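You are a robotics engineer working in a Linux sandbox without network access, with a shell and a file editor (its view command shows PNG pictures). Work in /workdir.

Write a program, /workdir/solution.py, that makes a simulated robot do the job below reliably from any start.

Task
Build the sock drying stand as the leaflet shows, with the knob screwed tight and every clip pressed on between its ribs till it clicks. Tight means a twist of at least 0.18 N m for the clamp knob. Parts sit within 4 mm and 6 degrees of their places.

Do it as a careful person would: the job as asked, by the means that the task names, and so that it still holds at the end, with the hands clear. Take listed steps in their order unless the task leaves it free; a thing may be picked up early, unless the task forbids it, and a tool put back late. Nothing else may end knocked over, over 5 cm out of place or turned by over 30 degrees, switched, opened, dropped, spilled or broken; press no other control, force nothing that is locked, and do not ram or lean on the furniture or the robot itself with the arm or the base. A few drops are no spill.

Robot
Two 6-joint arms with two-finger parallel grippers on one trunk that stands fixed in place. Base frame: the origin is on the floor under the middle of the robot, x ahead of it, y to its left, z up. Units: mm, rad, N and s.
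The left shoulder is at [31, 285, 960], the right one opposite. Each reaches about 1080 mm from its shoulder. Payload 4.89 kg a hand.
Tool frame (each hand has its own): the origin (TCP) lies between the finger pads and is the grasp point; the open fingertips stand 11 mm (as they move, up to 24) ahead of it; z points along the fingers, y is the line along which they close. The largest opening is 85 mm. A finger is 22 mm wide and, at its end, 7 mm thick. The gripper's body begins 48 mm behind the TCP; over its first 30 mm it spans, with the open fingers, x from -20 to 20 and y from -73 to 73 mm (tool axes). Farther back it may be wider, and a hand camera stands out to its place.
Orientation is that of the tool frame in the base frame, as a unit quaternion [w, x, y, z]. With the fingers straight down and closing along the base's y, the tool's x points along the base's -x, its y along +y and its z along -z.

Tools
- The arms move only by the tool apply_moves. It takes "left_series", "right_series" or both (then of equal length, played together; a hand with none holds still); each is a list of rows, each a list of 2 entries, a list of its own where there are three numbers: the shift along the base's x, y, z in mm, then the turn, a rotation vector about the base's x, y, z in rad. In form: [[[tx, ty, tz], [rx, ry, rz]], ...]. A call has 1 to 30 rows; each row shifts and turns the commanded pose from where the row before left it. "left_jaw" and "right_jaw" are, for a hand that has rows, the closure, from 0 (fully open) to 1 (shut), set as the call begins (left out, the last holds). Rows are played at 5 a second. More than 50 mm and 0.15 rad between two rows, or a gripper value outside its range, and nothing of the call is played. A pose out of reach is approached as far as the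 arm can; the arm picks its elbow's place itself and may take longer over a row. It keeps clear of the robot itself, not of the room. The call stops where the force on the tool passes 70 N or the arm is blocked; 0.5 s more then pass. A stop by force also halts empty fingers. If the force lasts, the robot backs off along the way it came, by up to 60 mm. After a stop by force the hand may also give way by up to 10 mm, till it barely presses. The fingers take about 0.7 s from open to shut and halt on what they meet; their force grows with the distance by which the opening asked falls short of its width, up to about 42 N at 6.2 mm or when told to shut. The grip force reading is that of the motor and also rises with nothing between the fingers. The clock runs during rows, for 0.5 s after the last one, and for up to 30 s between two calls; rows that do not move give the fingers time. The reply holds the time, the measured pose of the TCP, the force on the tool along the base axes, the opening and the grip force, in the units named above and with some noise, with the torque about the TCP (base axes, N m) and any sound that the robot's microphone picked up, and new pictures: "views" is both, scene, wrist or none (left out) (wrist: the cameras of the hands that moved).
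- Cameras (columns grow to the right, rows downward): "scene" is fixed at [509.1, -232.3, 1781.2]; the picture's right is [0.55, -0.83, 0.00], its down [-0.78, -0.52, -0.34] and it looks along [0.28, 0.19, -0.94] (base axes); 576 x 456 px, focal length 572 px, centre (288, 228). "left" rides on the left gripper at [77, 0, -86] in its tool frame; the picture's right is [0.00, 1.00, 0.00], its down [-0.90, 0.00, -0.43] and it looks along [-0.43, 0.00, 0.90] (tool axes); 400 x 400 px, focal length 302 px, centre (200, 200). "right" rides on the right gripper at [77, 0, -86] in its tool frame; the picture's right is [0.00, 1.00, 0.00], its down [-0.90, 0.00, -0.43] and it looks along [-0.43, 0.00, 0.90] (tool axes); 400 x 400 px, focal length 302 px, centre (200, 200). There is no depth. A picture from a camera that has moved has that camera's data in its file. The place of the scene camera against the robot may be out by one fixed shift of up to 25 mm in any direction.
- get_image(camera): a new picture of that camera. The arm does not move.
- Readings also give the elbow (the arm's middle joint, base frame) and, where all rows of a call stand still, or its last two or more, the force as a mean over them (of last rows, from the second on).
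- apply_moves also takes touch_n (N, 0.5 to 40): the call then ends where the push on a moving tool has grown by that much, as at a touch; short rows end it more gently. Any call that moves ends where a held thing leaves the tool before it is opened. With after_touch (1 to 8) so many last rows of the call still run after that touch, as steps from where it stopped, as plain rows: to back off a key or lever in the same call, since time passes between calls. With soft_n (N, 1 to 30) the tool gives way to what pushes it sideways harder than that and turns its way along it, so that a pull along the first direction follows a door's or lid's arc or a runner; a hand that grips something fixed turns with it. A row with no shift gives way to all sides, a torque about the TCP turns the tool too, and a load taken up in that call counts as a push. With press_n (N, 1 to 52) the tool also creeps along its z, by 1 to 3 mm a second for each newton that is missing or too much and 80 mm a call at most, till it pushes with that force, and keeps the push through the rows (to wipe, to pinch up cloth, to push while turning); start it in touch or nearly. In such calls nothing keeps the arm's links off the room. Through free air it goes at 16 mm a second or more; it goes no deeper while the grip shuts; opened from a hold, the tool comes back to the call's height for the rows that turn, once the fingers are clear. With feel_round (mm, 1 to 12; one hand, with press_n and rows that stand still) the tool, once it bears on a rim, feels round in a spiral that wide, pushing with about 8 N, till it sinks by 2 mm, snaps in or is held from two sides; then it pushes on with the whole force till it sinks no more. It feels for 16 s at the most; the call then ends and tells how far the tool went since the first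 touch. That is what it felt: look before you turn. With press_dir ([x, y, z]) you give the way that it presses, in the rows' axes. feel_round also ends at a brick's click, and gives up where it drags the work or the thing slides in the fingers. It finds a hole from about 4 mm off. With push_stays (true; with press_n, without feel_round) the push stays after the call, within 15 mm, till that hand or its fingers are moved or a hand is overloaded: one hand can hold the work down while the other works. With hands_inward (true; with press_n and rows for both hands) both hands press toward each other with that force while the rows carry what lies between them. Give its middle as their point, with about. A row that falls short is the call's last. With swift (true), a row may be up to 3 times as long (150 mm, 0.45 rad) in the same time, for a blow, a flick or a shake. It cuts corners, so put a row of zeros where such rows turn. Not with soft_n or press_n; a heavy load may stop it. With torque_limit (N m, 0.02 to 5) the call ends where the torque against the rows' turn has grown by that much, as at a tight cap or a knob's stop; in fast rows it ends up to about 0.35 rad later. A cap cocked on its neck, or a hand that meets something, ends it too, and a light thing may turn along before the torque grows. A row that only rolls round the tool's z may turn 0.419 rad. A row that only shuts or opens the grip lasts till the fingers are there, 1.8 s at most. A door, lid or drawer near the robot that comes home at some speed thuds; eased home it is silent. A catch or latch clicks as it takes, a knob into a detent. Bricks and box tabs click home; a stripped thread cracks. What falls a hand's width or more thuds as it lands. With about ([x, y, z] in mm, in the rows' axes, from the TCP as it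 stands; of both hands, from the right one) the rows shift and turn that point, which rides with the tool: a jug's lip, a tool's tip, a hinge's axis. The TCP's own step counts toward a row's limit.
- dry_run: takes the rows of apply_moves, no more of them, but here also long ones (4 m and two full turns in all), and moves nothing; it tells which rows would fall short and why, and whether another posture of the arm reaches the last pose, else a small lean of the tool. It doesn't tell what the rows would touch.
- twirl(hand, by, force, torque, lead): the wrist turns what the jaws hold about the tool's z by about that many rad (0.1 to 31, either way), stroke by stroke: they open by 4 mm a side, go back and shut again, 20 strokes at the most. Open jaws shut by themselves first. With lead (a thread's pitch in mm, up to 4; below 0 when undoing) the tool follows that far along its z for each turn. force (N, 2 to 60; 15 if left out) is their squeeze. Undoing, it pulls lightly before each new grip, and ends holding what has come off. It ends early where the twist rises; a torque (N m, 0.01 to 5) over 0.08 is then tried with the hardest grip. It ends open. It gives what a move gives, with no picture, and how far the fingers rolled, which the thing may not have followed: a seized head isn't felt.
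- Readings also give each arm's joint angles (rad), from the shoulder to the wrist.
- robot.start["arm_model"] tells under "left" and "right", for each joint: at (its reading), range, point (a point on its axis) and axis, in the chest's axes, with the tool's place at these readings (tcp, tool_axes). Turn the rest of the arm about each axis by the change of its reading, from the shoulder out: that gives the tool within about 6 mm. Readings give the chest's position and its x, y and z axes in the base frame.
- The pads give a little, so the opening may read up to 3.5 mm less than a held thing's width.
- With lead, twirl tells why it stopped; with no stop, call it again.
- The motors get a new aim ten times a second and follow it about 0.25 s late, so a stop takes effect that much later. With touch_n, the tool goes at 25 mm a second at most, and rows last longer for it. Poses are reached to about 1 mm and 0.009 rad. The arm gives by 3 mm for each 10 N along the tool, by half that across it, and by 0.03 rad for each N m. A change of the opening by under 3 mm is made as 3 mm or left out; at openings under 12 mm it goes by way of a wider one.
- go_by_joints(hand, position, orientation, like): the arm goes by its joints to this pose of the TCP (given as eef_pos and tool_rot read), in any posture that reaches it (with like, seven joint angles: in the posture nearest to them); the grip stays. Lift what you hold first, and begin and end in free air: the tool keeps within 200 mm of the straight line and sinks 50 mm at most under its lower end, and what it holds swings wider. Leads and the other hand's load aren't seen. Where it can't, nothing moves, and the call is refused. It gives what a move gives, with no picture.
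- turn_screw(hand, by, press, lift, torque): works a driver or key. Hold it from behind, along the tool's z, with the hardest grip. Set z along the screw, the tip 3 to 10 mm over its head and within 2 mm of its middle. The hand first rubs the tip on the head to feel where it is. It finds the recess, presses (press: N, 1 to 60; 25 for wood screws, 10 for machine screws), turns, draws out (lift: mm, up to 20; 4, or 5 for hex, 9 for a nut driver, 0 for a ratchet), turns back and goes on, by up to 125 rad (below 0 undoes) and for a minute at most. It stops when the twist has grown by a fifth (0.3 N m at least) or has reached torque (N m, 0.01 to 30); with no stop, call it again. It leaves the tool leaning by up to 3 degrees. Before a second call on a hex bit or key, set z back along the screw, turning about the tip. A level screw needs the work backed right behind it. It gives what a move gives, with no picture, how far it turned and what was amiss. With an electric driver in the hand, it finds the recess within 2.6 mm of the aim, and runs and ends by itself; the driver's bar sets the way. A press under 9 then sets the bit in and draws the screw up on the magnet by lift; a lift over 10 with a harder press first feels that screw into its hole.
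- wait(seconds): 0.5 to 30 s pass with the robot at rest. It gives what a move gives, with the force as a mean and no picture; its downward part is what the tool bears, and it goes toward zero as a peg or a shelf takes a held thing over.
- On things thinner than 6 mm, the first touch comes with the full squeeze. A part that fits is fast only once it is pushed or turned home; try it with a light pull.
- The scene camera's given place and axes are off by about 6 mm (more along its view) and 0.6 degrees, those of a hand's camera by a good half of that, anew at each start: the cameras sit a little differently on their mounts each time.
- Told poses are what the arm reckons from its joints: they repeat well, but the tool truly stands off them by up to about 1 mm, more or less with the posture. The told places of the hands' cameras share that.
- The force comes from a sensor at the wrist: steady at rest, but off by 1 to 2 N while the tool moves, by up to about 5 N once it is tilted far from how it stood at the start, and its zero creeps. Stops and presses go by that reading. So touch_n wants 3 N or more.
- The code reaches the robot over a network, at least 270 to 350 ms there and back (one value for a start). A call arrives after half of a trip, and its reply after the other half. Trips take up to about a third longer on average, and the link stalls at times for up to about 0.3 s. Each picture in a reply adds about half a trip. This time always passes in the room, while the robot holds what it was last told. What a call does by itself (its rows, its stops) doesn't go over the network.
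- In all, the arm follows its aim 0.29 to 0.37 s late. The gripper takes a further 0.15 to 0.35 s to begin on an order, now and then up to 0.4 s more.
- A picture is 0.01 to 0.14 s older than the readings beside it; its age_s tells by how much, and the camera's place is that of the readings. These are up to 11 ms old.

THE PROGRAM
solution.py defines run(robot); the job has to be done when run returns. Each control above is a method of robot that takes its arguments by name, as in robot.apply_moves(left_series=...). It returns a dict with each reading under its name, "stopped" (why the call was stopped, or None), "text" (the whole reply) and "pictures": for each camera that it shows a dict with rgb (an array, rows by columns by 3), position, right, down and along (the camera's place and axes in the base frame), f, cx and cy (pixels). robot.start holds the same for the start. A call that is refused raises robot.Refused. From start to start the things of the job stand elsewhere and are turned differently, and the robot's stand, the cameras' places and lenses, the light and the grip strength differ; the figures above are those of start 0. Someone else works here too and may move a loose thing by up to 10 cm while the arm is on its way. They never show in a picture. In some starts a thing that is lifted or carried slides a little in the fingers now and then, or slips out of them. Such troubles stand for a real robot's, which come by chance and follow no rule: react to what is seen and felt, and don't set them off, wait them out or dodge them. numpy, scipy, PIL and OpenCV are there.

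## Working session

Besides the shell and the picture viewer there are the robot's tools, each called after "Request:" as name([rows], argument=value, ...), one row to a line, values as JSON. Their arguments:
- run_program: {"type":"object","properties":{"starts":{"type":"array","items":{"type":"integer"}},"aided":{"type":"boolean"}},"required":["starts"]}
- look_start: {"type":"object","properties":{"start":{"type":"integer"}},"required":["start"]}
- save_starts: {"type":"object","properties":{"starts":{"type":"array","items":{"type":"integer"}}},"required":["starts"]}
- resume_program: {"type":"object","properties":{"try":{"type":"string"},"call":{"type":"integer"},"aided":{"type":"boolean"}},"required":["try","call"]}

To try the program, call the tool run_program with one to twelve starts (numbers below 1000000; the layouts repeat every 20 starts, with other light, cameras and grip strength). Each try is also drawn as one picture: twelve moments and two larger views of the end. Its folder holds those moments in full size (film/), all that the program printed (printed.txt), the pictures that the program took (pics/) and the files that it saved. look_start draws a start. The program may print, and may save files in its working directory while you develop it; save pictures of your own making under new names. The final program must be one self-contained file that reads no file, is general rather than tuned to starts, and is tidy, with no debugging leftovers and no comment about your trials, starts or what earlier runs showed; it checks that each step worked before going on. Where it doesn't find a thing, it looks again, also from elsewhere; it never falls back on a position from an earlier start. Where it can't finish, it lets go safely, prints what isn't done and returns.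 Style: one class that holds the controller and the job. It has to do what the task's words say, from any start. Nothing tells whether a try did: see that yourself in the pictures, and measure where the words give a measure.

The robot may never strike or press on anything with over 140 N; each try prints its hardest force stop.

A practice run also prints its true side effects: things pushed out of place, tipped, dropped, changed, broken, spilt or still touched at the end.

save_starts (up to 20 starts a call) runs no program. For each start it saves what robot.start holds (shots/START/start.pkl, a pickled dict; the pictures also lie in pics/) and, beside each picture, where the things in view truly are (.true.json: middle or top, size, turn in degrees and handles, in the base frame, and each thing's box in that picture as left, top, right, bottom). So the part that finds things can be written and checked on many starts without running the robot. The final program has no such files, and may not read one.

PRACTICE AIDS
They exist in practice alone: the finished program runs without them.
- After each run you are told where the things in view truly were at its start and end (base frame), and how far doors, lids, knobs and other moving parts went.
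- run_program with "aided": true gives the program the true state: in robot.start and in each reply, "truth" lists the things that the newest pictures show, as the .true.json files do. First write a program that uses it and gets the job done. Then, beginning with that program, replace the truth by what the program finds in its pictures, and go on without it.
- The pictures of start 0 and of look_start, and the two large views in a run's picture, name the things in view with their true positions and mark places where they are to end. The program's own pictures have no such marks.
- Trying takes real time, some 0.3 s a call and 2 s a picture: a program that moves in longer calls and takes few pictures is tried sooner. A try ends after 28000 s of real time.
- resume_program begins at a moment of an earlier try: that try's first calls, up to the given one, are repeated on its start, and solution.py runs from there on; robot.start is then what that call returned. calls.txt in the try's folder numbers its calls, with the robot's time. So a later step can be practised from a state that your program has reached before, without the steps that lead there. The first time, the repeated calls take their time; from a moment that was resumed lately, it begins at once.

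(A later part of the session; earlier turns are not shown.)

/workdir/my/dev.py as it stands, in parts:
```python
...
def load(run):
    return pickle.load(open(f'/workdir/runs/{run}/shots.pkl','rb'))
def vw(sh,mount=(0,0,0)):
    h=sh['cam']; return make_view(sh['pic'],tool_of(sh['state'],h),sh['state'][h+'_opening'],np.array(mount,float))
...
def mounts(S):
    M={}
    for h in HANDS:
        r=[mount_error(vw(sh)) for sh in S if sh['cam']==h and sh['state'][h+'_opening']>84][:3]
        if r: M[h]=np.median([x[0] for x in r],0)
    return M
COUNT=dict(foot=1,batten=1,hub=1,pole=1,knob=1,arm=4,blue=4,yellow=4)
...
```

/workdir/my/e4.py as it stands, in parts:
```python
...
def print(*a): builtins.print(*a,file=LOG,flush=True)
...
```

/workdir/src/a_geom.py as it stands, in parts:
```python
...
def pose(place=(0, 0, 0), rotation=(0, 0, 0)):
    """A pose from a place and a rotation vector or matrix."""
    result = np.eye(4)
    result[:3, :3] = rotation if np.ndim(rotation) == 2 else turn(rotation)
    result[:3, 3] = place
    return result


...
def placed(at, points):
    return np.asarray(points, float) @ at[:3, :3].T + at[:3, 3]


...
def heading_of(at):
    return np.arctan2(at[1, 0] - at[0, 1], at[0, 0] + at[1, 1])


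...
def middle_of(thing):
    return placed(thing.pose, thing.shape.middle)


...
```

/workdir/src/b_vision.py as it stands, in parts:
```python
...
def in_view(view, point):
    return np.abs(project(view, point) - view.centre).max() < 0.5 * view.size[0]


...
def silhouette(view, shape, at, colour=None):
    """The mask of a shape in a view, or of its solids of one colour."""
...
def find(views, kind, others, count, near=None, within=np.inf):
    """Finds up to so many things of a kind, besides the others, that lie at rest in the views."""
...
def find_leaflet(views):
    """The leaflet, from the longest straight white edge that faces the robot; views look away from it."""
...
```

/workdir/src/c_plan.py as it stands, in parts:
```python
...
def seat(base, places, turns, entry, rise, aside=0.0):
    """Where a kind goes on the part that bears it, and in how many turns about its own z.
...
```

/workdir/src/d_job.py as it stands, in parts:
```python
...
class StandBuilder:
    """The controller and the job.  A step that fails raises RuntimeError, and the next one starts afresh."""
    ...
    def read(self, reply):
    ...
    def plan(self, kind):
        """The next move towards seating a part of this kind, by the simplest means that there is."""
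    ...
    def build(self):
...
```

```bash
cd /workdir && cat my/dev.py my/base.py my/e4.py tmp/t3.py; cat shots/0/pics/*scene*.true.json | head -60; python3 -c "
import pickle
s=pickle.load(open('shots/0/start.pkl','rb'))
for k,v in s.items():
    if k!='pictures': print(k, repr(v)[:1500])
print({k:{a:(b if a!='rgb' else b.shape) for a,b in v.items()} for k,v in s['pictures'].items()})
"
```

```text
import sys,glob,pickle,time
exec(''.join(open(f).read() for f in sorted(glob.glob('/workdir/src/[a-d]_*.py'))))
def tool_of(st,h):
    q=st[h+'_tool_rot']; return pose(st[h+'_eef_pos'],Rotation.from_quat([*q[1:],q[0]]).as_matrix())
def load(run):
    return pickle.load(open(f'/workdir/runs/{run}/shots.pkl','rb'))
def vw(sh,mount=(0,0,0)):
    h=sh['cam']; return make_view(sh['pic'],tool_of(sh['state'],h),sh['state'][h+'_opening'],np.array(mount,float))
def grid(ims,cols):
    ims=list(ims)
    while len(ims)%cols: ims.append(np.zeros_like(ims[0]))
    return np.vstack([np.hstack(ims[k:k+cols]) for k in range(0,len(ims),cols)])
COL=dict(blue=(255,0,0),teal=(200,200,0),yellow=(0,255,255),white=(255,255,255),grey=(160,60,160),tan=(0,70,160))
def mapimg(v):
    o=np.zeros(v.rgb.shape,np.float32)
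    for k,c in COL.items(): o+=v.maps[k][...,None]*np.array(c,np.float32)
    o=np.clip(o,0,255).astype(np.uint8)
    g=silhouette(v,v.gripper.shape,v.gripper.pose); cv2.drawContours(o,cv2.findContours(g,cv2.RETR_LIST,cv2.CHAIN_APPROX_NONE)[0],-1,(0,255,0),1)
    return o

def truth_of(S):
    out={}
    for sh in S:
        T=sh['truth']; T=T['things'] if isinstance(T,dict) else T
        for t in T or []: out[(t['name'],tuple(np.round(np.array(t['centre'])/8)))]=t
    return list(out.values())
def kind_of(t): return t['name'].split()[0] if 'clip' in t['name'] else t['name'].split()[-1]
def overlay(v,things,scale=2,others=None):
    im=cv2.resize(v.rgb[...,::-1].astype(np.uint8),None,fx=scale,fy=scale,interpolation=cv2.INTER_CUBIC)
    for t in things:
        L=outlines(v,[t],[o for o in (others if others is not None else things+[v.gripper]) if o is not t])
        for p in L.pixels:
            x,y=((p+.5)*scale).astype(int); im[y:y+1+(scale>2),x:x+1+(scale>2)]=(0,0,255)
    return im
def mounts(S):
    M={}
    for h in HANDS:
        r=[mount_error(vw(sh)) for sh in S if sh['cam']==h and sh['state'][h+'_opening']>84][:3]
        if r: M[h]=np.median([x[0] for x in r],0)
    return M
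COUNT=dict(foot=1,batten=1,hub=1,pole=1,knob=1,arm=4,blue=4,yellow=4)
def describe(t):
    R=t.pose[:3,:3]; tilt=np.degrees(np.arccos(np.clip(R[2,2],-1,1)))
    return np.degrees(np.arctan2(R[1,0],R[0,0])),tilt
import numpy as np, cv2, pickle
from scipy.spatial.transform import Rotation as Rot
def q2R(q): return Rot.from_quat([q[1],q[2],q[3],q[0]]).as_matrix()
def R2q(R):
    q=Rot.from_matrix(R).as_quat(); return [float(q[3]),float(q[0]),float(q[1]),float(q[2])]
def rv(v): return Rot.from_rotvec(v).as_matrix()
def rz(a): return rv([0,0,a])
def unit(v): v=np.asarray(v,float); return v/np.linalg.norm(v)
DOWN=np.diag([-1.,1,-1])
CAM_P=np.array([77.,0,-86]); 
CAM_R=np.array([[0,1,0],[-.9028,0,-.43],[-.43,0,.9028]]).T
def cam_pose(pos,target,camdown):
    a=unit(np.array(target,float)-pos); d=unit(np.array(camdown,float)-a*np.dot(a,camdown)); r=np.cross(d,a)
    R=np.array([r,d,a]).T@CAM_R.T
    R=Rot.from_matrix(R).as_matrix()
    return np.array(pos,float)-R@CAM_P,R
class C:
    def __init__(s,robot):
        s.r=robot; s.last=robot.start; s.shots=[]
    def pose(s,h): return np.array(s.last[h+'_eef_pos']),q2R(s.last[h+'_tool_rot'])
    def call(s,name,**k):
        s.last=getattr(s.r,name)(**k); return s.last
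    def move(s,h,p,R=None,step=45,ang=.14,jaw=None,tail=0,**k):
        p0,R0=s.pose(h)
        if R is None: R=R0
        d=np.array(p,float)-p0; w=Rot.from_matrix(R@R0.T).as_rotvec()
        n=max(1,int(np.ceil(max(np.linalg.norm(d)/step,np.linalg.norm(w)/ang))))
        rows=[[list(map(float,d/n)),list(map(float,w/n))]]*n+[[[0,0,0],[0,0,0]]]*tail
        if jaw is not None: k[h+'_jaw']=jaw
        while rows:
            r=s.call('apply_moves',**{h+'_series':rows[:30]},**k); rows=rows[30:]
            if r['stopped']: print('stopped',r['stopped']); break
        return r
    def snap(s,c,tag=''):
        r=s.r.get_image(camera=c); 
        s.shots.append(dict(tag=tag,cam=c,pic=r['pictures'][c],truth=r.get('truth'),state={k:v for k,v in s.last.items() if k not in('pictures',)}))
        return r['pictures'][c]
    def save(s): pickle.dump(s.shots,open('shots.pkl','wb'))
def ry(a): return rv([0,a,0])
def frame(z,y):
    z=unit(z); y=unit(np.array(y,float)-z*np.dot(z,y)); return np.array([np.cross(y,z),y,z]).T
def jaw(w): return float(np.clip(1-w/85,0,1))
class X(C):
    def rep(s,h,tag):
        r=s.last
        extra=[l for l in r['text'].split('\n') if not l.startswith(('left_','right_','chest','time_s')) and 'joints allow' not in l]
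        print(tag,'t',r['time_s'],'p',r[h+'_eef_pos'],'F',r[h+'_contact_force'],'T',r[h+'_wrist_torque'],'op',r[h+'_opening'],'g',r[h+'_grasp_force'],r['stopped'],extra)
    def still(s,h,n=3,j=None,**k):
        if j is not None: k[h+'_jaw']=j
        return s.call('apply_moves',**{h+'_series':[[[0,0,0],[0,0,0]]]*n},**k)
    def go(s,h,p,R=None,**k):
        s.move(h,p,R,tail=2,**k); return s.move(h,p,R,tail=1)
    def truth(s,name,cam='scene'):
        T=s.r.get_image(camera=cam)['truth']
        T=T['things'] if isinstance(T,dict) else T
        L=[t for t in T if name in t['name']]
        print('  truth',[(t['name'],t['centre'],t['yaw'],t['tilt']) for t in L]); return L
import builtins
LOG=open('log.txt','w')
def print(*a): builtins.print(*a,file=LOG,flush=True)
def run(robot):
    c=X(robot); D=np.radians; ez=np.array([0,0,1.])
    def rep(h,tag):
        c.last['stopped']=(c.last['stopped'] or '')[:0]; c.rep(h,tag)
    def see(h,name,tag):
        c.snap(h,tag); T=c.shots[-1]['truth']; T=T['things'] if isinstance(T,dict) else T
        L=[t for t in T if name in t['name'] and t['centre'][2]>850]
        print('  truth',tag,[(t['name'],t['centre'],t['yaw'],t['tilt']) for t in T if t['centre'][2]>850 or 'foot' in t['name']]); return L
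    def insert(h,p,R,depth,tag):
        c.move(h,p+[0,0,3],R,tail=1); 
        c.move(h,p-[0,0,depth+4],R,step=4,touch_n=4); rep(h,tag+' touch'); print(c.pose(h)[0]-p)
        if c.pose(h)[0][2]>p[2]-depth/2:
            c.still(h,5,press_n=10,press_dir=[0,0,-1],feel_round=3); rep(h,'feel'); print(c.pose(h)[0]-p)
    h='left'; fy=-104
    a=D(70); u=np.array([np.cos(a),np.sin(a),0]); w=np.cross([0,0,1],u)
    P=np.array([678,381,753.]); g=P+u*(-10)+ez*14
    z=unit(-ez-u); R=frame(z,w)
    if R[2,0]<0: R=frame(z,-w)
    c.move(h,g+ez*60,R,jaw=jaw(45)); c.move(h,g,R,tail=1); c.still(h,1,1); rep(h,'grip')
    g,R=c.pose(h)
    c.move(h,g+[0,0,170],R)
    O=np.array([w,np.cross(u,w),u]).T
    Rg=O.T@R; pg=O.T@(g-(P-u*115.5)); pg[0]=0
    O2=max((rz(D(fy+90*k)) for k in range(4)),key=lambda O2:(O2@Rg)[:,2]@unit([.7,-.7,0])); R2=O2@Rg
    F=np.array([764,12,784.])
    c.move(h,F+O2@pg+ez*50,R2); c.snap(h,'pole')
    insert(h,F+O2@pg,R2,32,'pole')
    c.still(h,1,jaw(50))
    p,R=c.pose(h); c.move(h,p-R[:,2]*70); c.move(h,[720,350,1000],rz(D(-106))@DOWN)
    h='right'
    R=rz(D(-8))@DOWN; H=np.array([688,-158,764.])
    c.move(h,H+[0,0,90],R,jaw=0); c.snap(h,'hub'); c.move(h,H+[0,0,4],R,tail=1); c.still(h,1,1); rep(h,'hub')
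    g,R=c.pose(h); off=g-H
    R=rz(D(-14))@DOWN
    c.move(h,[700,-100,1030],R); c.move(h,[790,5,1030],R); T=see(h,'pole','hub held')[0]['centre']; top=983.5
    c.move(h,[T[0],T[1],1020],R)
    insert(h,np.array([T[0],T[1],top-30+24+off[2]]),R,23,'hub')
    c.still(h,1,0); p,R=c.pose(h); c.move(h,p+[0,0,70]); c.move(h,[700,-294,1000],DOWN)
    h='left'
    for A,k in (([825,379],2),([868,366],0),([912,354],1)):
        a=D(-106); u=np.array([np.cos(a),np.sin(a),0]); w=np.cross(ez,u)
        A=np.array(A+[764.]); peg=A-u*62
        g=A-u*32+ez*(24+1.5)
        R=rz(a)@DOWN
        if k==0: c.move(h,[800,350,1000],DOWN)
        c.move(h,g+[0,0,50],R,jaw=jaw(30)); c.move(h,g,R,tail=1); c.still(h,1,1); g,R=c.pose(h)
        c.move(h,g+[0,0,60],R)
        O=rz(a); pg=O.T@(g-peg); Rg=O.T@R; pg[1]=0
        O2=rz(D(fy+90*k))
        c.move(h,[770,250,1030],rz(D(0 if k==2 else -60))@DOWN)
        c.move(h,np.array([764,12,954.])+O2@[20,0,45]+O2@pg,O2@Rg)
        H=np.array(see(h,'hub','arm')[0]['centre'])+[0,0,12]
        insert(h,H+O2@[20,0,20]+O2@pg,O2@Rg,20,'arm')
        c.still(h,1,jaw(30)); p,R=c.pose(h); c.move(h,p+[0,0,45]); c.move(h,[780,250,1030])
    c.move(h,[600,350,1000],DOWN)
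    h='right'
    K=np.array([732,-294,740.]); R=rz(D(104-90))@DOWN
    c.move(h,K+ez*100,R,jaw=jaw(55)); c.snap(h,'knob'); c.move(h,K+ez*30,R,tail=1); c.still(h,1,1); rep(h,'knob'); off=c.pose(h)[0][2]-740
    c.move(h,[700,-200,1040],R); c.move(h,[764,12,1040],R)
    H=np.array(see(h,'hub','knob')[0]['centre']); H[:2]+=(H[:2]-[764,12])*.2
    p=np.array([H[0],H[1],983+off])
    c.move(h,p+ez*3,R,tail=1); c.move(h,p-ez*18,R,step=3,touch_n=4); rep(h,'knob touch'); print(c.pose(h)[0]-p); see(h,'knob','knob touch')
    c.still(h,3,press_n=8,feel_round=3); rep(h,'feel'); print(c.pose(h)[0]-p); see(h,'knob','knob feel')
    for i in range(4):
        r=c.call('twirl',hand=h,by=20,force=25,torque=0.25,lead=1.25); rep(h,'twirl'); print(c.pose(h)[0]-p, r['right_joint angles']); see(h,'knob','twirl')
        if any(s in r['text'] for s in ('twist',)) and c.pose(h)[0][2]-p[2]<-10: break
    c.still(h,1,jaw(55)); p,R=c.pose(h); c.move(h,p+ez*50); c.move(h,p+ez*50,rz(D(-14))@DOWN); arms=see(h,'stand arm','built')
    H=np.array([t for t in c.shots[-1]['truth'] if 'hub' in t['name']][0]['centre'])
    for (x,y,yaw),r0,ad in (((802,-316,-59),72,-104),((843,-263,-71),128,-104)):
        R=rz(D(yaw))@DOWN; g=np.array([x,y,793+24-15.])
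        c.move(h,[750,-250,1040]); c.move(h,g+ez*60,R,jaw=jaw(40)); c.snap(h,'clip'); c.move(h,g,R,tail=1); c.still(h,1,1); rep(h,'clip'); off=c.pose(h)[0][2]-788
        R=rz(D(ad))@DOWN; u=rz(D(ad))[:,0]
        c.move(h,[770,-250,1060],R); q=H+u*r0; q[2]=968+off
        c.move(h,q+ez*60,R); H=np.array(see(h,'hub','clip above')[0]['centre']); q=H+u*r0; q[2]=968+off
        c.move(h,q+ez*20,R,tail=1); c.move(h,q-ez*4,R,step=2,touch_n=4); rep(h,'clip touch'); print(c.pose(h)[0]-q); see(h,'clip','clip touch')
        if r0==72:
            c.still(h,3,press_n=12); rep(h,'press'); print(c.pose(h)[0]-q)
        c.still(h,1,jaw(36)); p,R=c.pose(h); c.move(h,p+ez*25); c.still(h,1,1); see(h,'clip','released')
        c.move(h,p+ez*5,R,step=3,touch_n=4); rep(h,'top touch'); print(c.pose(h)[0]-q)
        for f in (10,16,22,30,40):
            r=c.still(h,2,press_n=f); rep(h,'press %d'%f); print(c.pose(h)[0]-q)
            if 'click' in r['text']: break
        see(h,'clip','pressed')
        c.move(h,c.pose(h)[0]+ez*50); see(h,'clip','after')
    c.save()
exec(open('/workdir/my/dev.py').read())
ims=[]; E={}
for s in [int(a) for a in sys.argv[1:]]:
    S=load(f'008_start{s}')[:6]; t0=time.time(); M=mounts(S); V=[vw(sh,M[sh['cam']]) for sh in S]
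    lf=find_leaflet(V); things=[lf]; t1=time.time()
    for k,n in COUNT.items(): things+=find(V,k,things,n)
    msg=f'{s} t {t1-t0:.1f} {time.time()-t1:.1f} leaf {lf.pose[:2,3].round()} {describe(lf)[0]:.0f}'
    for tr in truth_of(S):
        k=kind_of(tr); c=[t for t in things if t.kind==k]
        if not c: msg+=f' | MISSING {k}'; continue
        mid=lambda t: middle_of(t) if k!='arm' else placed(t.pose,(62,0,-2))
        t=min(c,key=lambda t:norm(mid(t)-tr['centre'])); e=mid(t)-tr['centre']; yaw,tilt=describe(t)
        per={'foot':90,'hub':90,'arm':360}.get(k,180); dy=(yaw-tr['yaw']+per/2)%per-per/2 if k in('foot','hub','arm') or tr['tilt']<5 and k!='knob' else 0
        E.setdefault(k,[]).append([*e,dy,t.fill,t.share])
        if norm(e)>6 or abs(dy)>5 or abs(tilt-tr['tilt'])>4 or t.fill<.6 or t.share<.7: msg+=f"\n    {k} {tr['centre']} e{e.round()} dy {dy:.0f} tilt {tilt:.0f}/{tr['tilt']} fill {t.fill:.2f} sh {t.share:.2f}"
    print(msg,[t.kind for t in things].count('batten'))
    ims+=[overlay(V[i],things,1.6) for i in (3,0,2)]
for k,e in E.items(): print(k,np.mean(e,0).round(2),np.std(e,0).round(2))
cv2.imwrite('/workdir/tmp/a.png',grid(ims[:6],3))
{"time_s": 0.0, "things": [{"name": "stand foot", "centre": [884.0, -57.0, 762.0], "size": [170.0, 170.0, 44.0], "yaw": -145.0, "tilt": 0, "foot_top_z": [740.0, 784.0], "box": [269, 177, 357, 260]}, {"name": "square pole", "centre": [690.0, 296.0, 753.0], "size": [26.0, 26.0, 231.0], "yaw": 89.0, "tilt": 90, "foot_top_z": [740.0, 766.0], "box": [61, 169, 156, 237]}, {"name": "arm hub", "centre": [685.0, -123.0, 752.0], "size": [58.0, 58.0, 24.0], "yaw": 87.0, "tilt": 0, "foot_top_z": [740.0, 764.0], "box": [263, 298, 307, 345]}, {"name": "stand arm", "centre": [799.0, 325.0, 762.0], "size": [136.0, 12.0, 37.0], "yaw":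 -94.0, "tilt": 0, "foot_top_z": [744.0, 781.0], "box": [100, 126, 156, 170]}, {"name": "stand arm", "centre": [799.0, 145.0, 746.0], "size": [136.0, 12.0, 37.0], "yaw": 54.0, "tilt": 90, "foot_top_z": [740.0, 752.0], "box": [193, 166, 221, 232]}, {"name": "stand arm", "centre": [1078.0, 207.0, 746.0], "size": [136.0, 12.0, 37.0], "yaw": 80.0, "tilt": 90, "foot_top_z": [740.0, 752.0], "box": [235, 58, 285, 106]}, {"name": "stand arm", "centre": [998.0, 355.0, 749.0], "size": [136.0, 12.0, 37.0], "yaw": 81.0, "tilt": 9, "foot_top_z": [720.0, 778.0], "box": [153, 55, 202, 97]}, {"name": "clamp knob", "centre": [674.0, -350.0, 751.0], "size": [48.0, 48.0, 22.0], "yaw": 107.0, "tilt": 0, "foot_top_z": [740.0, 762.0], "box": [376, 384, 404, 413]}, {"name": "blue sock clip", "centre": [851.0, -239.0, 766.0], "size": [16.0, 46.0, 53.0], "yaw": -65.0, "tilt": 0, "foot_top_z": [740.0, 793.0], "box": [380, 266, 395, 294]}, {"name": "blue sock clip", "centre": [747.0, -287.0, 766.0], "size": [16.0, 46.0, 53.0], "yaw": -81.0, "tilt": 0, "foot_top_z": [740.0, 793.0], "box": [371, 328, 391, 357]}, {"name": "blue sock clip", "centre": [752.0, -365.0, 766.0], "size": [16.0, 46.0, 53.0], "yaw": -68.0, "tilt": 0, "foot_top_z": [740.0, 793.0], "box": [413, 349, 431, 379]}, {"name": "blue sock clip", "centre": [750.0, -435.0, 748.0], "size": [16.0, 46.0, 53.0], "yaw": -6.0, "tilt": 90, "foot_top_z": [740.0, 756.0], "box": [439, 368, 476, 403]}, {"name": "yellow sock clip", "centre": [922.0, -276.0, 766.0], "size": [16.0, 46.0, 53.0], "yaw": -92.0, "tilt": 0, "foot_top_z": [740.0, 793.0], "box": [411, 247, 434, 274]}, {"name": "yellow sock clip", "centre": [956.0, -235.0, 766.0], "size": [16.0, 46.0, 53.0], "yaw": -107.0, "tilt": 0, "foot_top_z": [740.0, 793.0], "box": [400, 221, 425, 247]},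 {"name": "yellow sock clip", "centre": [975.0, -344.0, 766.0], "size": [16.0, 46.0, 53.0], "yaw": -67.0, "tilt": 0, "foot_top_z": [740.0, 793.0], "box": [461, 243, 479, 271]}, {"name": "yellow sock clip", "centre": [925.0, -413.0, 748.0], "size": [16.0, 46.0, 53.0], "yaw": -178.0, "tilt": 90, "foot_top_z": [740.0, 756.0], "box": [469, 284, 502, 318]}]}stopped None
text 'time_s: 0.0\nleft_eef_pos: [531.2, 179.6, 1017.3]\nleft_tool_rot: [0.0, 0.0, 1.0, 0.0]\nleft_contact_force: [0.0, 0.0, 0.0]\nleft_wrist_torque: [0.0, 0.0, 0.0]\nleft_opening: 85.1\nleft_grasp_force: 0.2\nleft_joint angles: [0.215, 0.093, 0.0, 1.799, 1.894, 1.571, 0.215]\nleft_elbow: [96.9, 405.2, 1382.9]\nright_eef_pos: [512.7, -314.4, 1009.9]\nright_tool_rot: [0.0, 0.0, 1.0, 0.0]\nright_contact_force: [0.0, 0.0, 0.0]\nright_wrist_torque: [0.0, 0.0, 0.0]\nright_opening: 85.1\nright_grasp_force: 0.2\nright_joint angles: [-0.063, -0.056, 0.0, 1.972, 1.916, 1.571, -0.063]\nright_elbow: [37.1, -412.1, 1384.0]\nchest position: [0.1, 0.1, 959.8]\nchest axes: [[1.0, 0.0, 0.0], [0.0, 1.0, 0.0], [0.0, 0.0, 1.0]]'
time_s 0.0
left_eef_pos [531.2, 179.6, 1017.3]
left_tool_rot [0.0, 0.0, 1.0, 0.0]
left_contact_force [0.0, 0.0, 0.0]
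left_wrist_torque [0.0, 0.0, 0.0]
left_opening 85.1
left_grasp_force 0.2
left_joint angles [0.215, 0.093, 0.0, 1.799, 1.894, 1.571, 0.215]
left_elbow [96.9, 405.2, 1382.9]
right_eef_pos [512.7, -314.4, 1009.9]
right_tool_rot [0.0, 0.0, 1.0, 0.0]
right_contact_force [0.0, 0.0, 0.0]
right_wrist_torque [0.0, 0.0, 0.0]
right_opening 85.1
right_grasp_force 0.2
right_joint angles [-0.063, -0.056, 0.0, 1.972, 1.916, 1.571, -0.063]
right_elbow [37.1, -412.1, 1384.0]
chest position [0.1, 0.1, 959.8]
chest axes [[1.0, 0.0, 0.0], [0.0, 1.0, 0.0], [0.0, 0.0, 1.0]]
arm_model {'left': {'at': [0.2152, 0.0932, 0.0, 1.79874, 1.89281, 1.5701, 0.2145], 'range': [[-2.96706, 2.96706], [-1.65806, 1.95477], [0.0, 0.0], [0.03491, 2.86234], [-1.15192, 4.76475], [-2.96706, 2.96706], [-3.05433, 3.05433]], 'point': [[60.0, 420.0, 0.0], [30.5, 285.2, 0.0], [30.5, 285.2, 0.0], [97.1, 404.7, 423.2], [460.5, 325.3, 299.4], [433.4, 201.2, 299.4], [531.2, 179.8, 199.5]], 'axis': [[0.0, 0.0, -1.0], [0.2135, 0.9769, 0.0], [0.0, 0.0, 0.0], [0.2135, 0.9769, 0.0], [-0.2135, -0.9769, 0.0], [0.9769, -0.2135, 0.0009], [-0.0008, 0.0008, 1.0]], 'slides': [False, False, False, False, False, False, False], 'tcp': [531.3, 179.7, 57.5], 'tool_axes': [[-1.0, 0.0007, -0.0008], [0.0007, 1.0, -0.0008], [0.0008, -0.0008, -1.0]]}, 'right': {'at': [-0.06336, -0.0562, 0.0, 1.97187, 1.91585, 1.5708, -0.06318], 'range': [[-2.96706, 2.96706], [-1.65806, 1.95477], [0.0, 0.0], [0.03491, 2.86234], [-1.15192, 4.76475], [-2.96706, 2.96706], [-3.05433, 3.05433]], 'point': [[60.0, -420.0, 0.0], [68.7, -282.3, 0.0], [68.7, -282.3, 0.0], [36.6, -411.5, 424.3], [404.8, -434.8, 291.8], [412.8, -308.1, 291.8], [512.7, -314.4, 191.8]], 'axis': [[0.0, 0.0, 1.0], [0.0632, 0.998, 0.0], [0.0, 0.0, 0.0], [0.0632, 0.998, 0.0], [-0.0632, -0.998, 0.0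], [-0.998, 0.0632, -0.0001], [0.0001, -0.0001, -1.0]], 'slides': [False, False, False, False, False, False, False], 'tcp': [512.7, -314.4, 49.8], 'tool_axes': [[-1.0, 0.0001, -0.0001], [0.0001, 1.0, -0.0001], [0.0001, -0.0001, -1.0]]}}
{'scene': {'position': array([ 509.1, -232.3, 1781.2]), 'right': array([ 0.5523, -0.8336,  0.    ]), 'down': array([-0.7837, -0.5192, -0.341 ]), 'along': array([ 0.2843,  0.1883, -0.9401]), 'f': 572.2, 'cx': 288.0, 'cy': 228.0, 'age_s': 0.042, 'rgb': (456, 576, 3)}, 'right': {'position': array([ 434.7, -313.6, 1095.8]), 'right': array([ 0.0012,  1.    , -0.0011]), 'down': array([ 9.030e-01, -7.000e-04,  4.296e-01]), 'along': array([ 0.4296, -0.0014, -0.903 ]), 'f': 301.6, 'cx': 200.0, 'cy': 200.0, 'age_s': 0.032, 'rgb': (400, 400, 3)}, 'left': {'position': array([ 453.7,  179.8, 1102.6]), 'right': array([ 0.0017,  1.    , -0.0019]), 'down': array([ 9.026e-01, -8.000e-04,  4.305e-01]), 'along': array([ 0.4305, -0.0024, -0.9026]), 'f': 301.6, 'cx': 200.0, 'cy': 200.0, 'age_s': 0.022, 'rgb': (400, 400, 3)}}
```

View /workdir/start0/pics/000_scene.png

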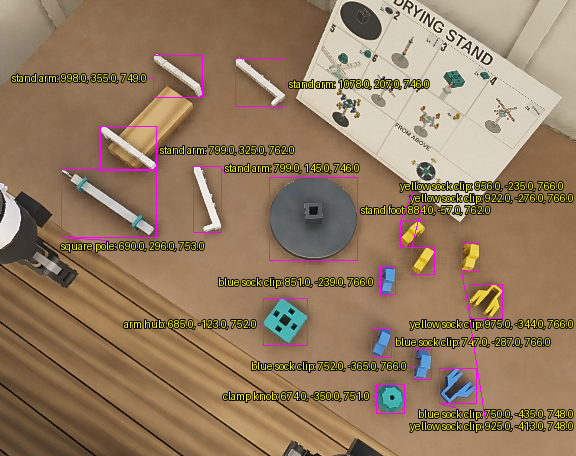

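```bash
cd /workdir && cat > my/footer.py <<'EOF'


# ============================== development logger (not part of the final program)
import builtins, pickle, time, traceback, sys
_LOG = None
def log(*a):
    builtins.print(*a, file=_LOG, flush=True)
def _pz(at):
    return f"{at[:3,3].round(1).tolist()} hd{np.degrees(heading_of(at)):.1f} up{at[2,:3].round(2).tolist()}"
class _Wrap:
    def __init__(s, robot):
        s.r, s.start, s.Refused, s.n, s.replies, s.t = robot, robot.start, robot.Refused, 0, [], 0
        s.cpu = time.process_time(); s.pics = 0; s.truth = None
    def __getattr__(s, name):
        def call(**k):
            cpu = time.process_time() - s.cpu
            r = getattr(s.r, name)(**k); s.n += 1
            h = 'left' if 'left_series' in k else 'right'
            opts = {a: (round(b, 2) if isinstance(b, float) else b) for a, b in k.items() if 'series' not in a and b != 'none'}
            extra = [l for l in r['text'].split('\n') if l and not l.startswith(('left_', 'right_', 'chest', 'time_s', 'stopped'))]
            log(f"    #{s.n} t{r['time_s']:.1f} cpu{cpu:.1f} {h[0]} n{len(k.get(h+'_series',()))} {opts} p{r[h+'_eef_pos']} F{r[h+'_contact_force']} Tz{r[h+'_wrist_torque'][2]} o{r[h+'_opening']} g{r[h+'_grasp_force']} {(r['stopped'] or '')[:90]} {' | '.join(e[:160] for e in extra)}")
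            s.t = r['time_s']
            keep = dict(r); keep['args'] = k; keep['n'] = s.n
            keep['pictures'] = {c: {**p, 'rgb': cv2.imencode('.png', np.asarray(p['rgb'], np.uint8))[1]} for c, p in (r.get('pictures') or {}).items()}
            if r.get('pictures'):
                s.truth = r.get('truth')
                keep['belief'] = [(t.kind, t.pose.copy(), bool(t.base)) for t in s.job.things]
                keep['mounts'] = {a.name: a.mount for a in s.job.arms}
            pickle.dump(keep, s.file); s.file.flush()
            s.cpu = time.process_time()
            return r
        return call
    def versus(s, thing):
        T = s.truth
        T = T['things'] if isinstance(T, dict) else T
        name = dict(hub='hub', arm='stand arm').get(thing.kind, thing.kind)
        mid = middle_of(thing) if thing.kind != 'arm' else placed(thing.pose, (62, 0, -1.5))
        c = [t for t in T or [] if name in t['name']]
        if not c: return ''
        t = min(c, key=lambda t: norm(mid - t['centre']))
        return f"err{(mid - t['centre']).round(1).tolist()} yaw{np.degrees(np.arctan2(thing.pose[1,0], thing.pose[0,0])):.0f}/{t['yaw']} tilt{np.degrees(np.arccos(np.clip(thing.pose[2,2],-1,1))):.0f}/{t['tilt']}"
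def _fmt(x):
    if isinstance(x, Record):
        if hasattr(x, 'kind'): return f"{x.kind}@{x.pose[:3,3].round().tolist()}"
        if hasattr(x, 'share'): return f"fit(n{x.count} s{x.share:.2f} w{x.weakest:.2f})"
        if hasattr(x, 'mirror'): return x.name
        if hasattr(x, 'meeting'):
            tool = x.part.pose @ x.grasp.pose
            return (f"plan({_fmt(x.part)} up{x.part.pose[2,:3].round(1).tolist()} {x.arm.name} w{x.grasp.width} dir{tool[:3,2].round(2).tolist()} cost{x.cost:.1f}"
                    + (f" HANDOVER@{x.meeting[:3,3].round().tolist()}" if x.meeting is not None else '')
                    + (f" seat@{x.seat.pose[:3,3].round().tolist()})" if x.seat else f" SETDOWN@{_pz(x.spot)})"))
        return '.'
    if isinstance(x, np.ndarray): return _pz(x) if x.shape == (4, 4) else str(x.round().tolist())
    return str(x)[:40]
def _trace(name, before=True):
    inner = getattr(StandBuilder, name)
    def outer(self, *a, **k):
        if before: log(f"{name} {' '.join(_fmt(x) for x in a if not isinstance(x,(list,tuple)))}")
        r = inner(self, *a, **k)
        if not before:
            th = [x.part if hasattr(x, 'mirror') else x for x in a if isinstance(x, Record) and (hasattr(x, 'kind') or getattr(x, 'part', None))]
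            log(f"  {name} {' '.join(_fmt(x) for x in th)} -> {_fmt(r)} {self.robot.versus(th[0]) if th else ''}")
        return r
    setattr(StandBuilder, name, outer)
for _n in 'survey search carry_out hand_over set_down seat_part slide_foot tighten inspect put_away let_go take'.split():
    _trace(_n)
for _n in 'refit see_held shows_seated restore push_home'.split():
    _trace(_n, False)
_fit = fit
def run(robot, folder='.'):
    global _LOG, print
    _LOG = open(folder + '/log.txt', 'w')
    w = _Wrap(robot); w.file = open(folder + '/replies.pkl', 'wb')
    pickle.dump({k: v for k, v in robot.start.items() if k != 'pictures'}, w.file)
    said = []
    def print(*a):
        log('!!', *a); said.append(f"{w.t:.0f}s " + ' '.join(map(str, a)))
    w.job = job = StandBuilder(w)
    try:
        job.build()
    except Exception:
        log(traceback.format_exc()); said.append('CRASH ' + traceback.format_exc()[-300:])
    log('END', w.t, 'site', job.site is not None and _pz(job.site))
    for t in job.things: log('  ', t.kind, _pz(t.pose), bool(t.base))
    builtins.print(f"{len(said)-1} setbacks;", said[-1], 'calls', w.n, 'cpu', round(time.process_time()))
    return job, said
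EOF
python3 - <<'EOF'
exec(open('/workdir/my/dev.py').read())
out={}
for s in [20,21,22,23,24,25,26,27,29,32,34,37]:
    S=load(f'008_start{s}')[:6]; M=mounts(S); V=[vw(sh,M[sh['cam']]) for sh in S]
    lf=find_leaflet(V); things=[lf]
    for k,n in COUNT.items(): things+=find(V,k,things,n)
    out[s%20]=[(t.kind,t.pose) for t in things]
    if s==20:
        for t in things:
            for v in V:
                m=silhouette(v,t.shape,t.pose)>0
                if m.sum()>300 and in_view(v,middle_of(t)): print(t.kind,np.median(v.rgb[m],0),np.median(v.rgb.reshape(-1,3),0)); break
pickle.dump(out,open('/workdir/my/layouts.pkl','wb'))
EOF
```

```text
foot [105. 112. 119.] [159. 136. 116.]
batten [200. 175. 134.] [159. 136. 116.]
hub [ 85. 195. 201.] [159. 136. 116.]
pole [212. 215. 217.] [159. 136. 116.]
knob [ 89.  179.  190.5] [164. 148. 128.]
arm [229. 230. 230.] [159. 136. 116.]
arm [232. 232. 233.] [159. 136. 116.]
arm [65. 62. 61.] [159. 136. 116.]
arm [202.  199.5 195.5] [159. 136. 116.]
blue [ 94. 141. 216.] [164. 148. 128.]
blue [110.  174.5 236. ] [164. 148. 128.]
blue [ 88. 148. 224.] [164. 148. 128.]
blue [114. 176. 245.] [164. 148. 128.]
yellow [175. 160.  63.] [164. 148. 128.]
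yellow [207. 198.  91.] [164. 148. 128.]
yellow [151. 156.  98.] [164. 148. 128.]
yellow [211.  197.5  83. ] [164. 148. 128.]
```

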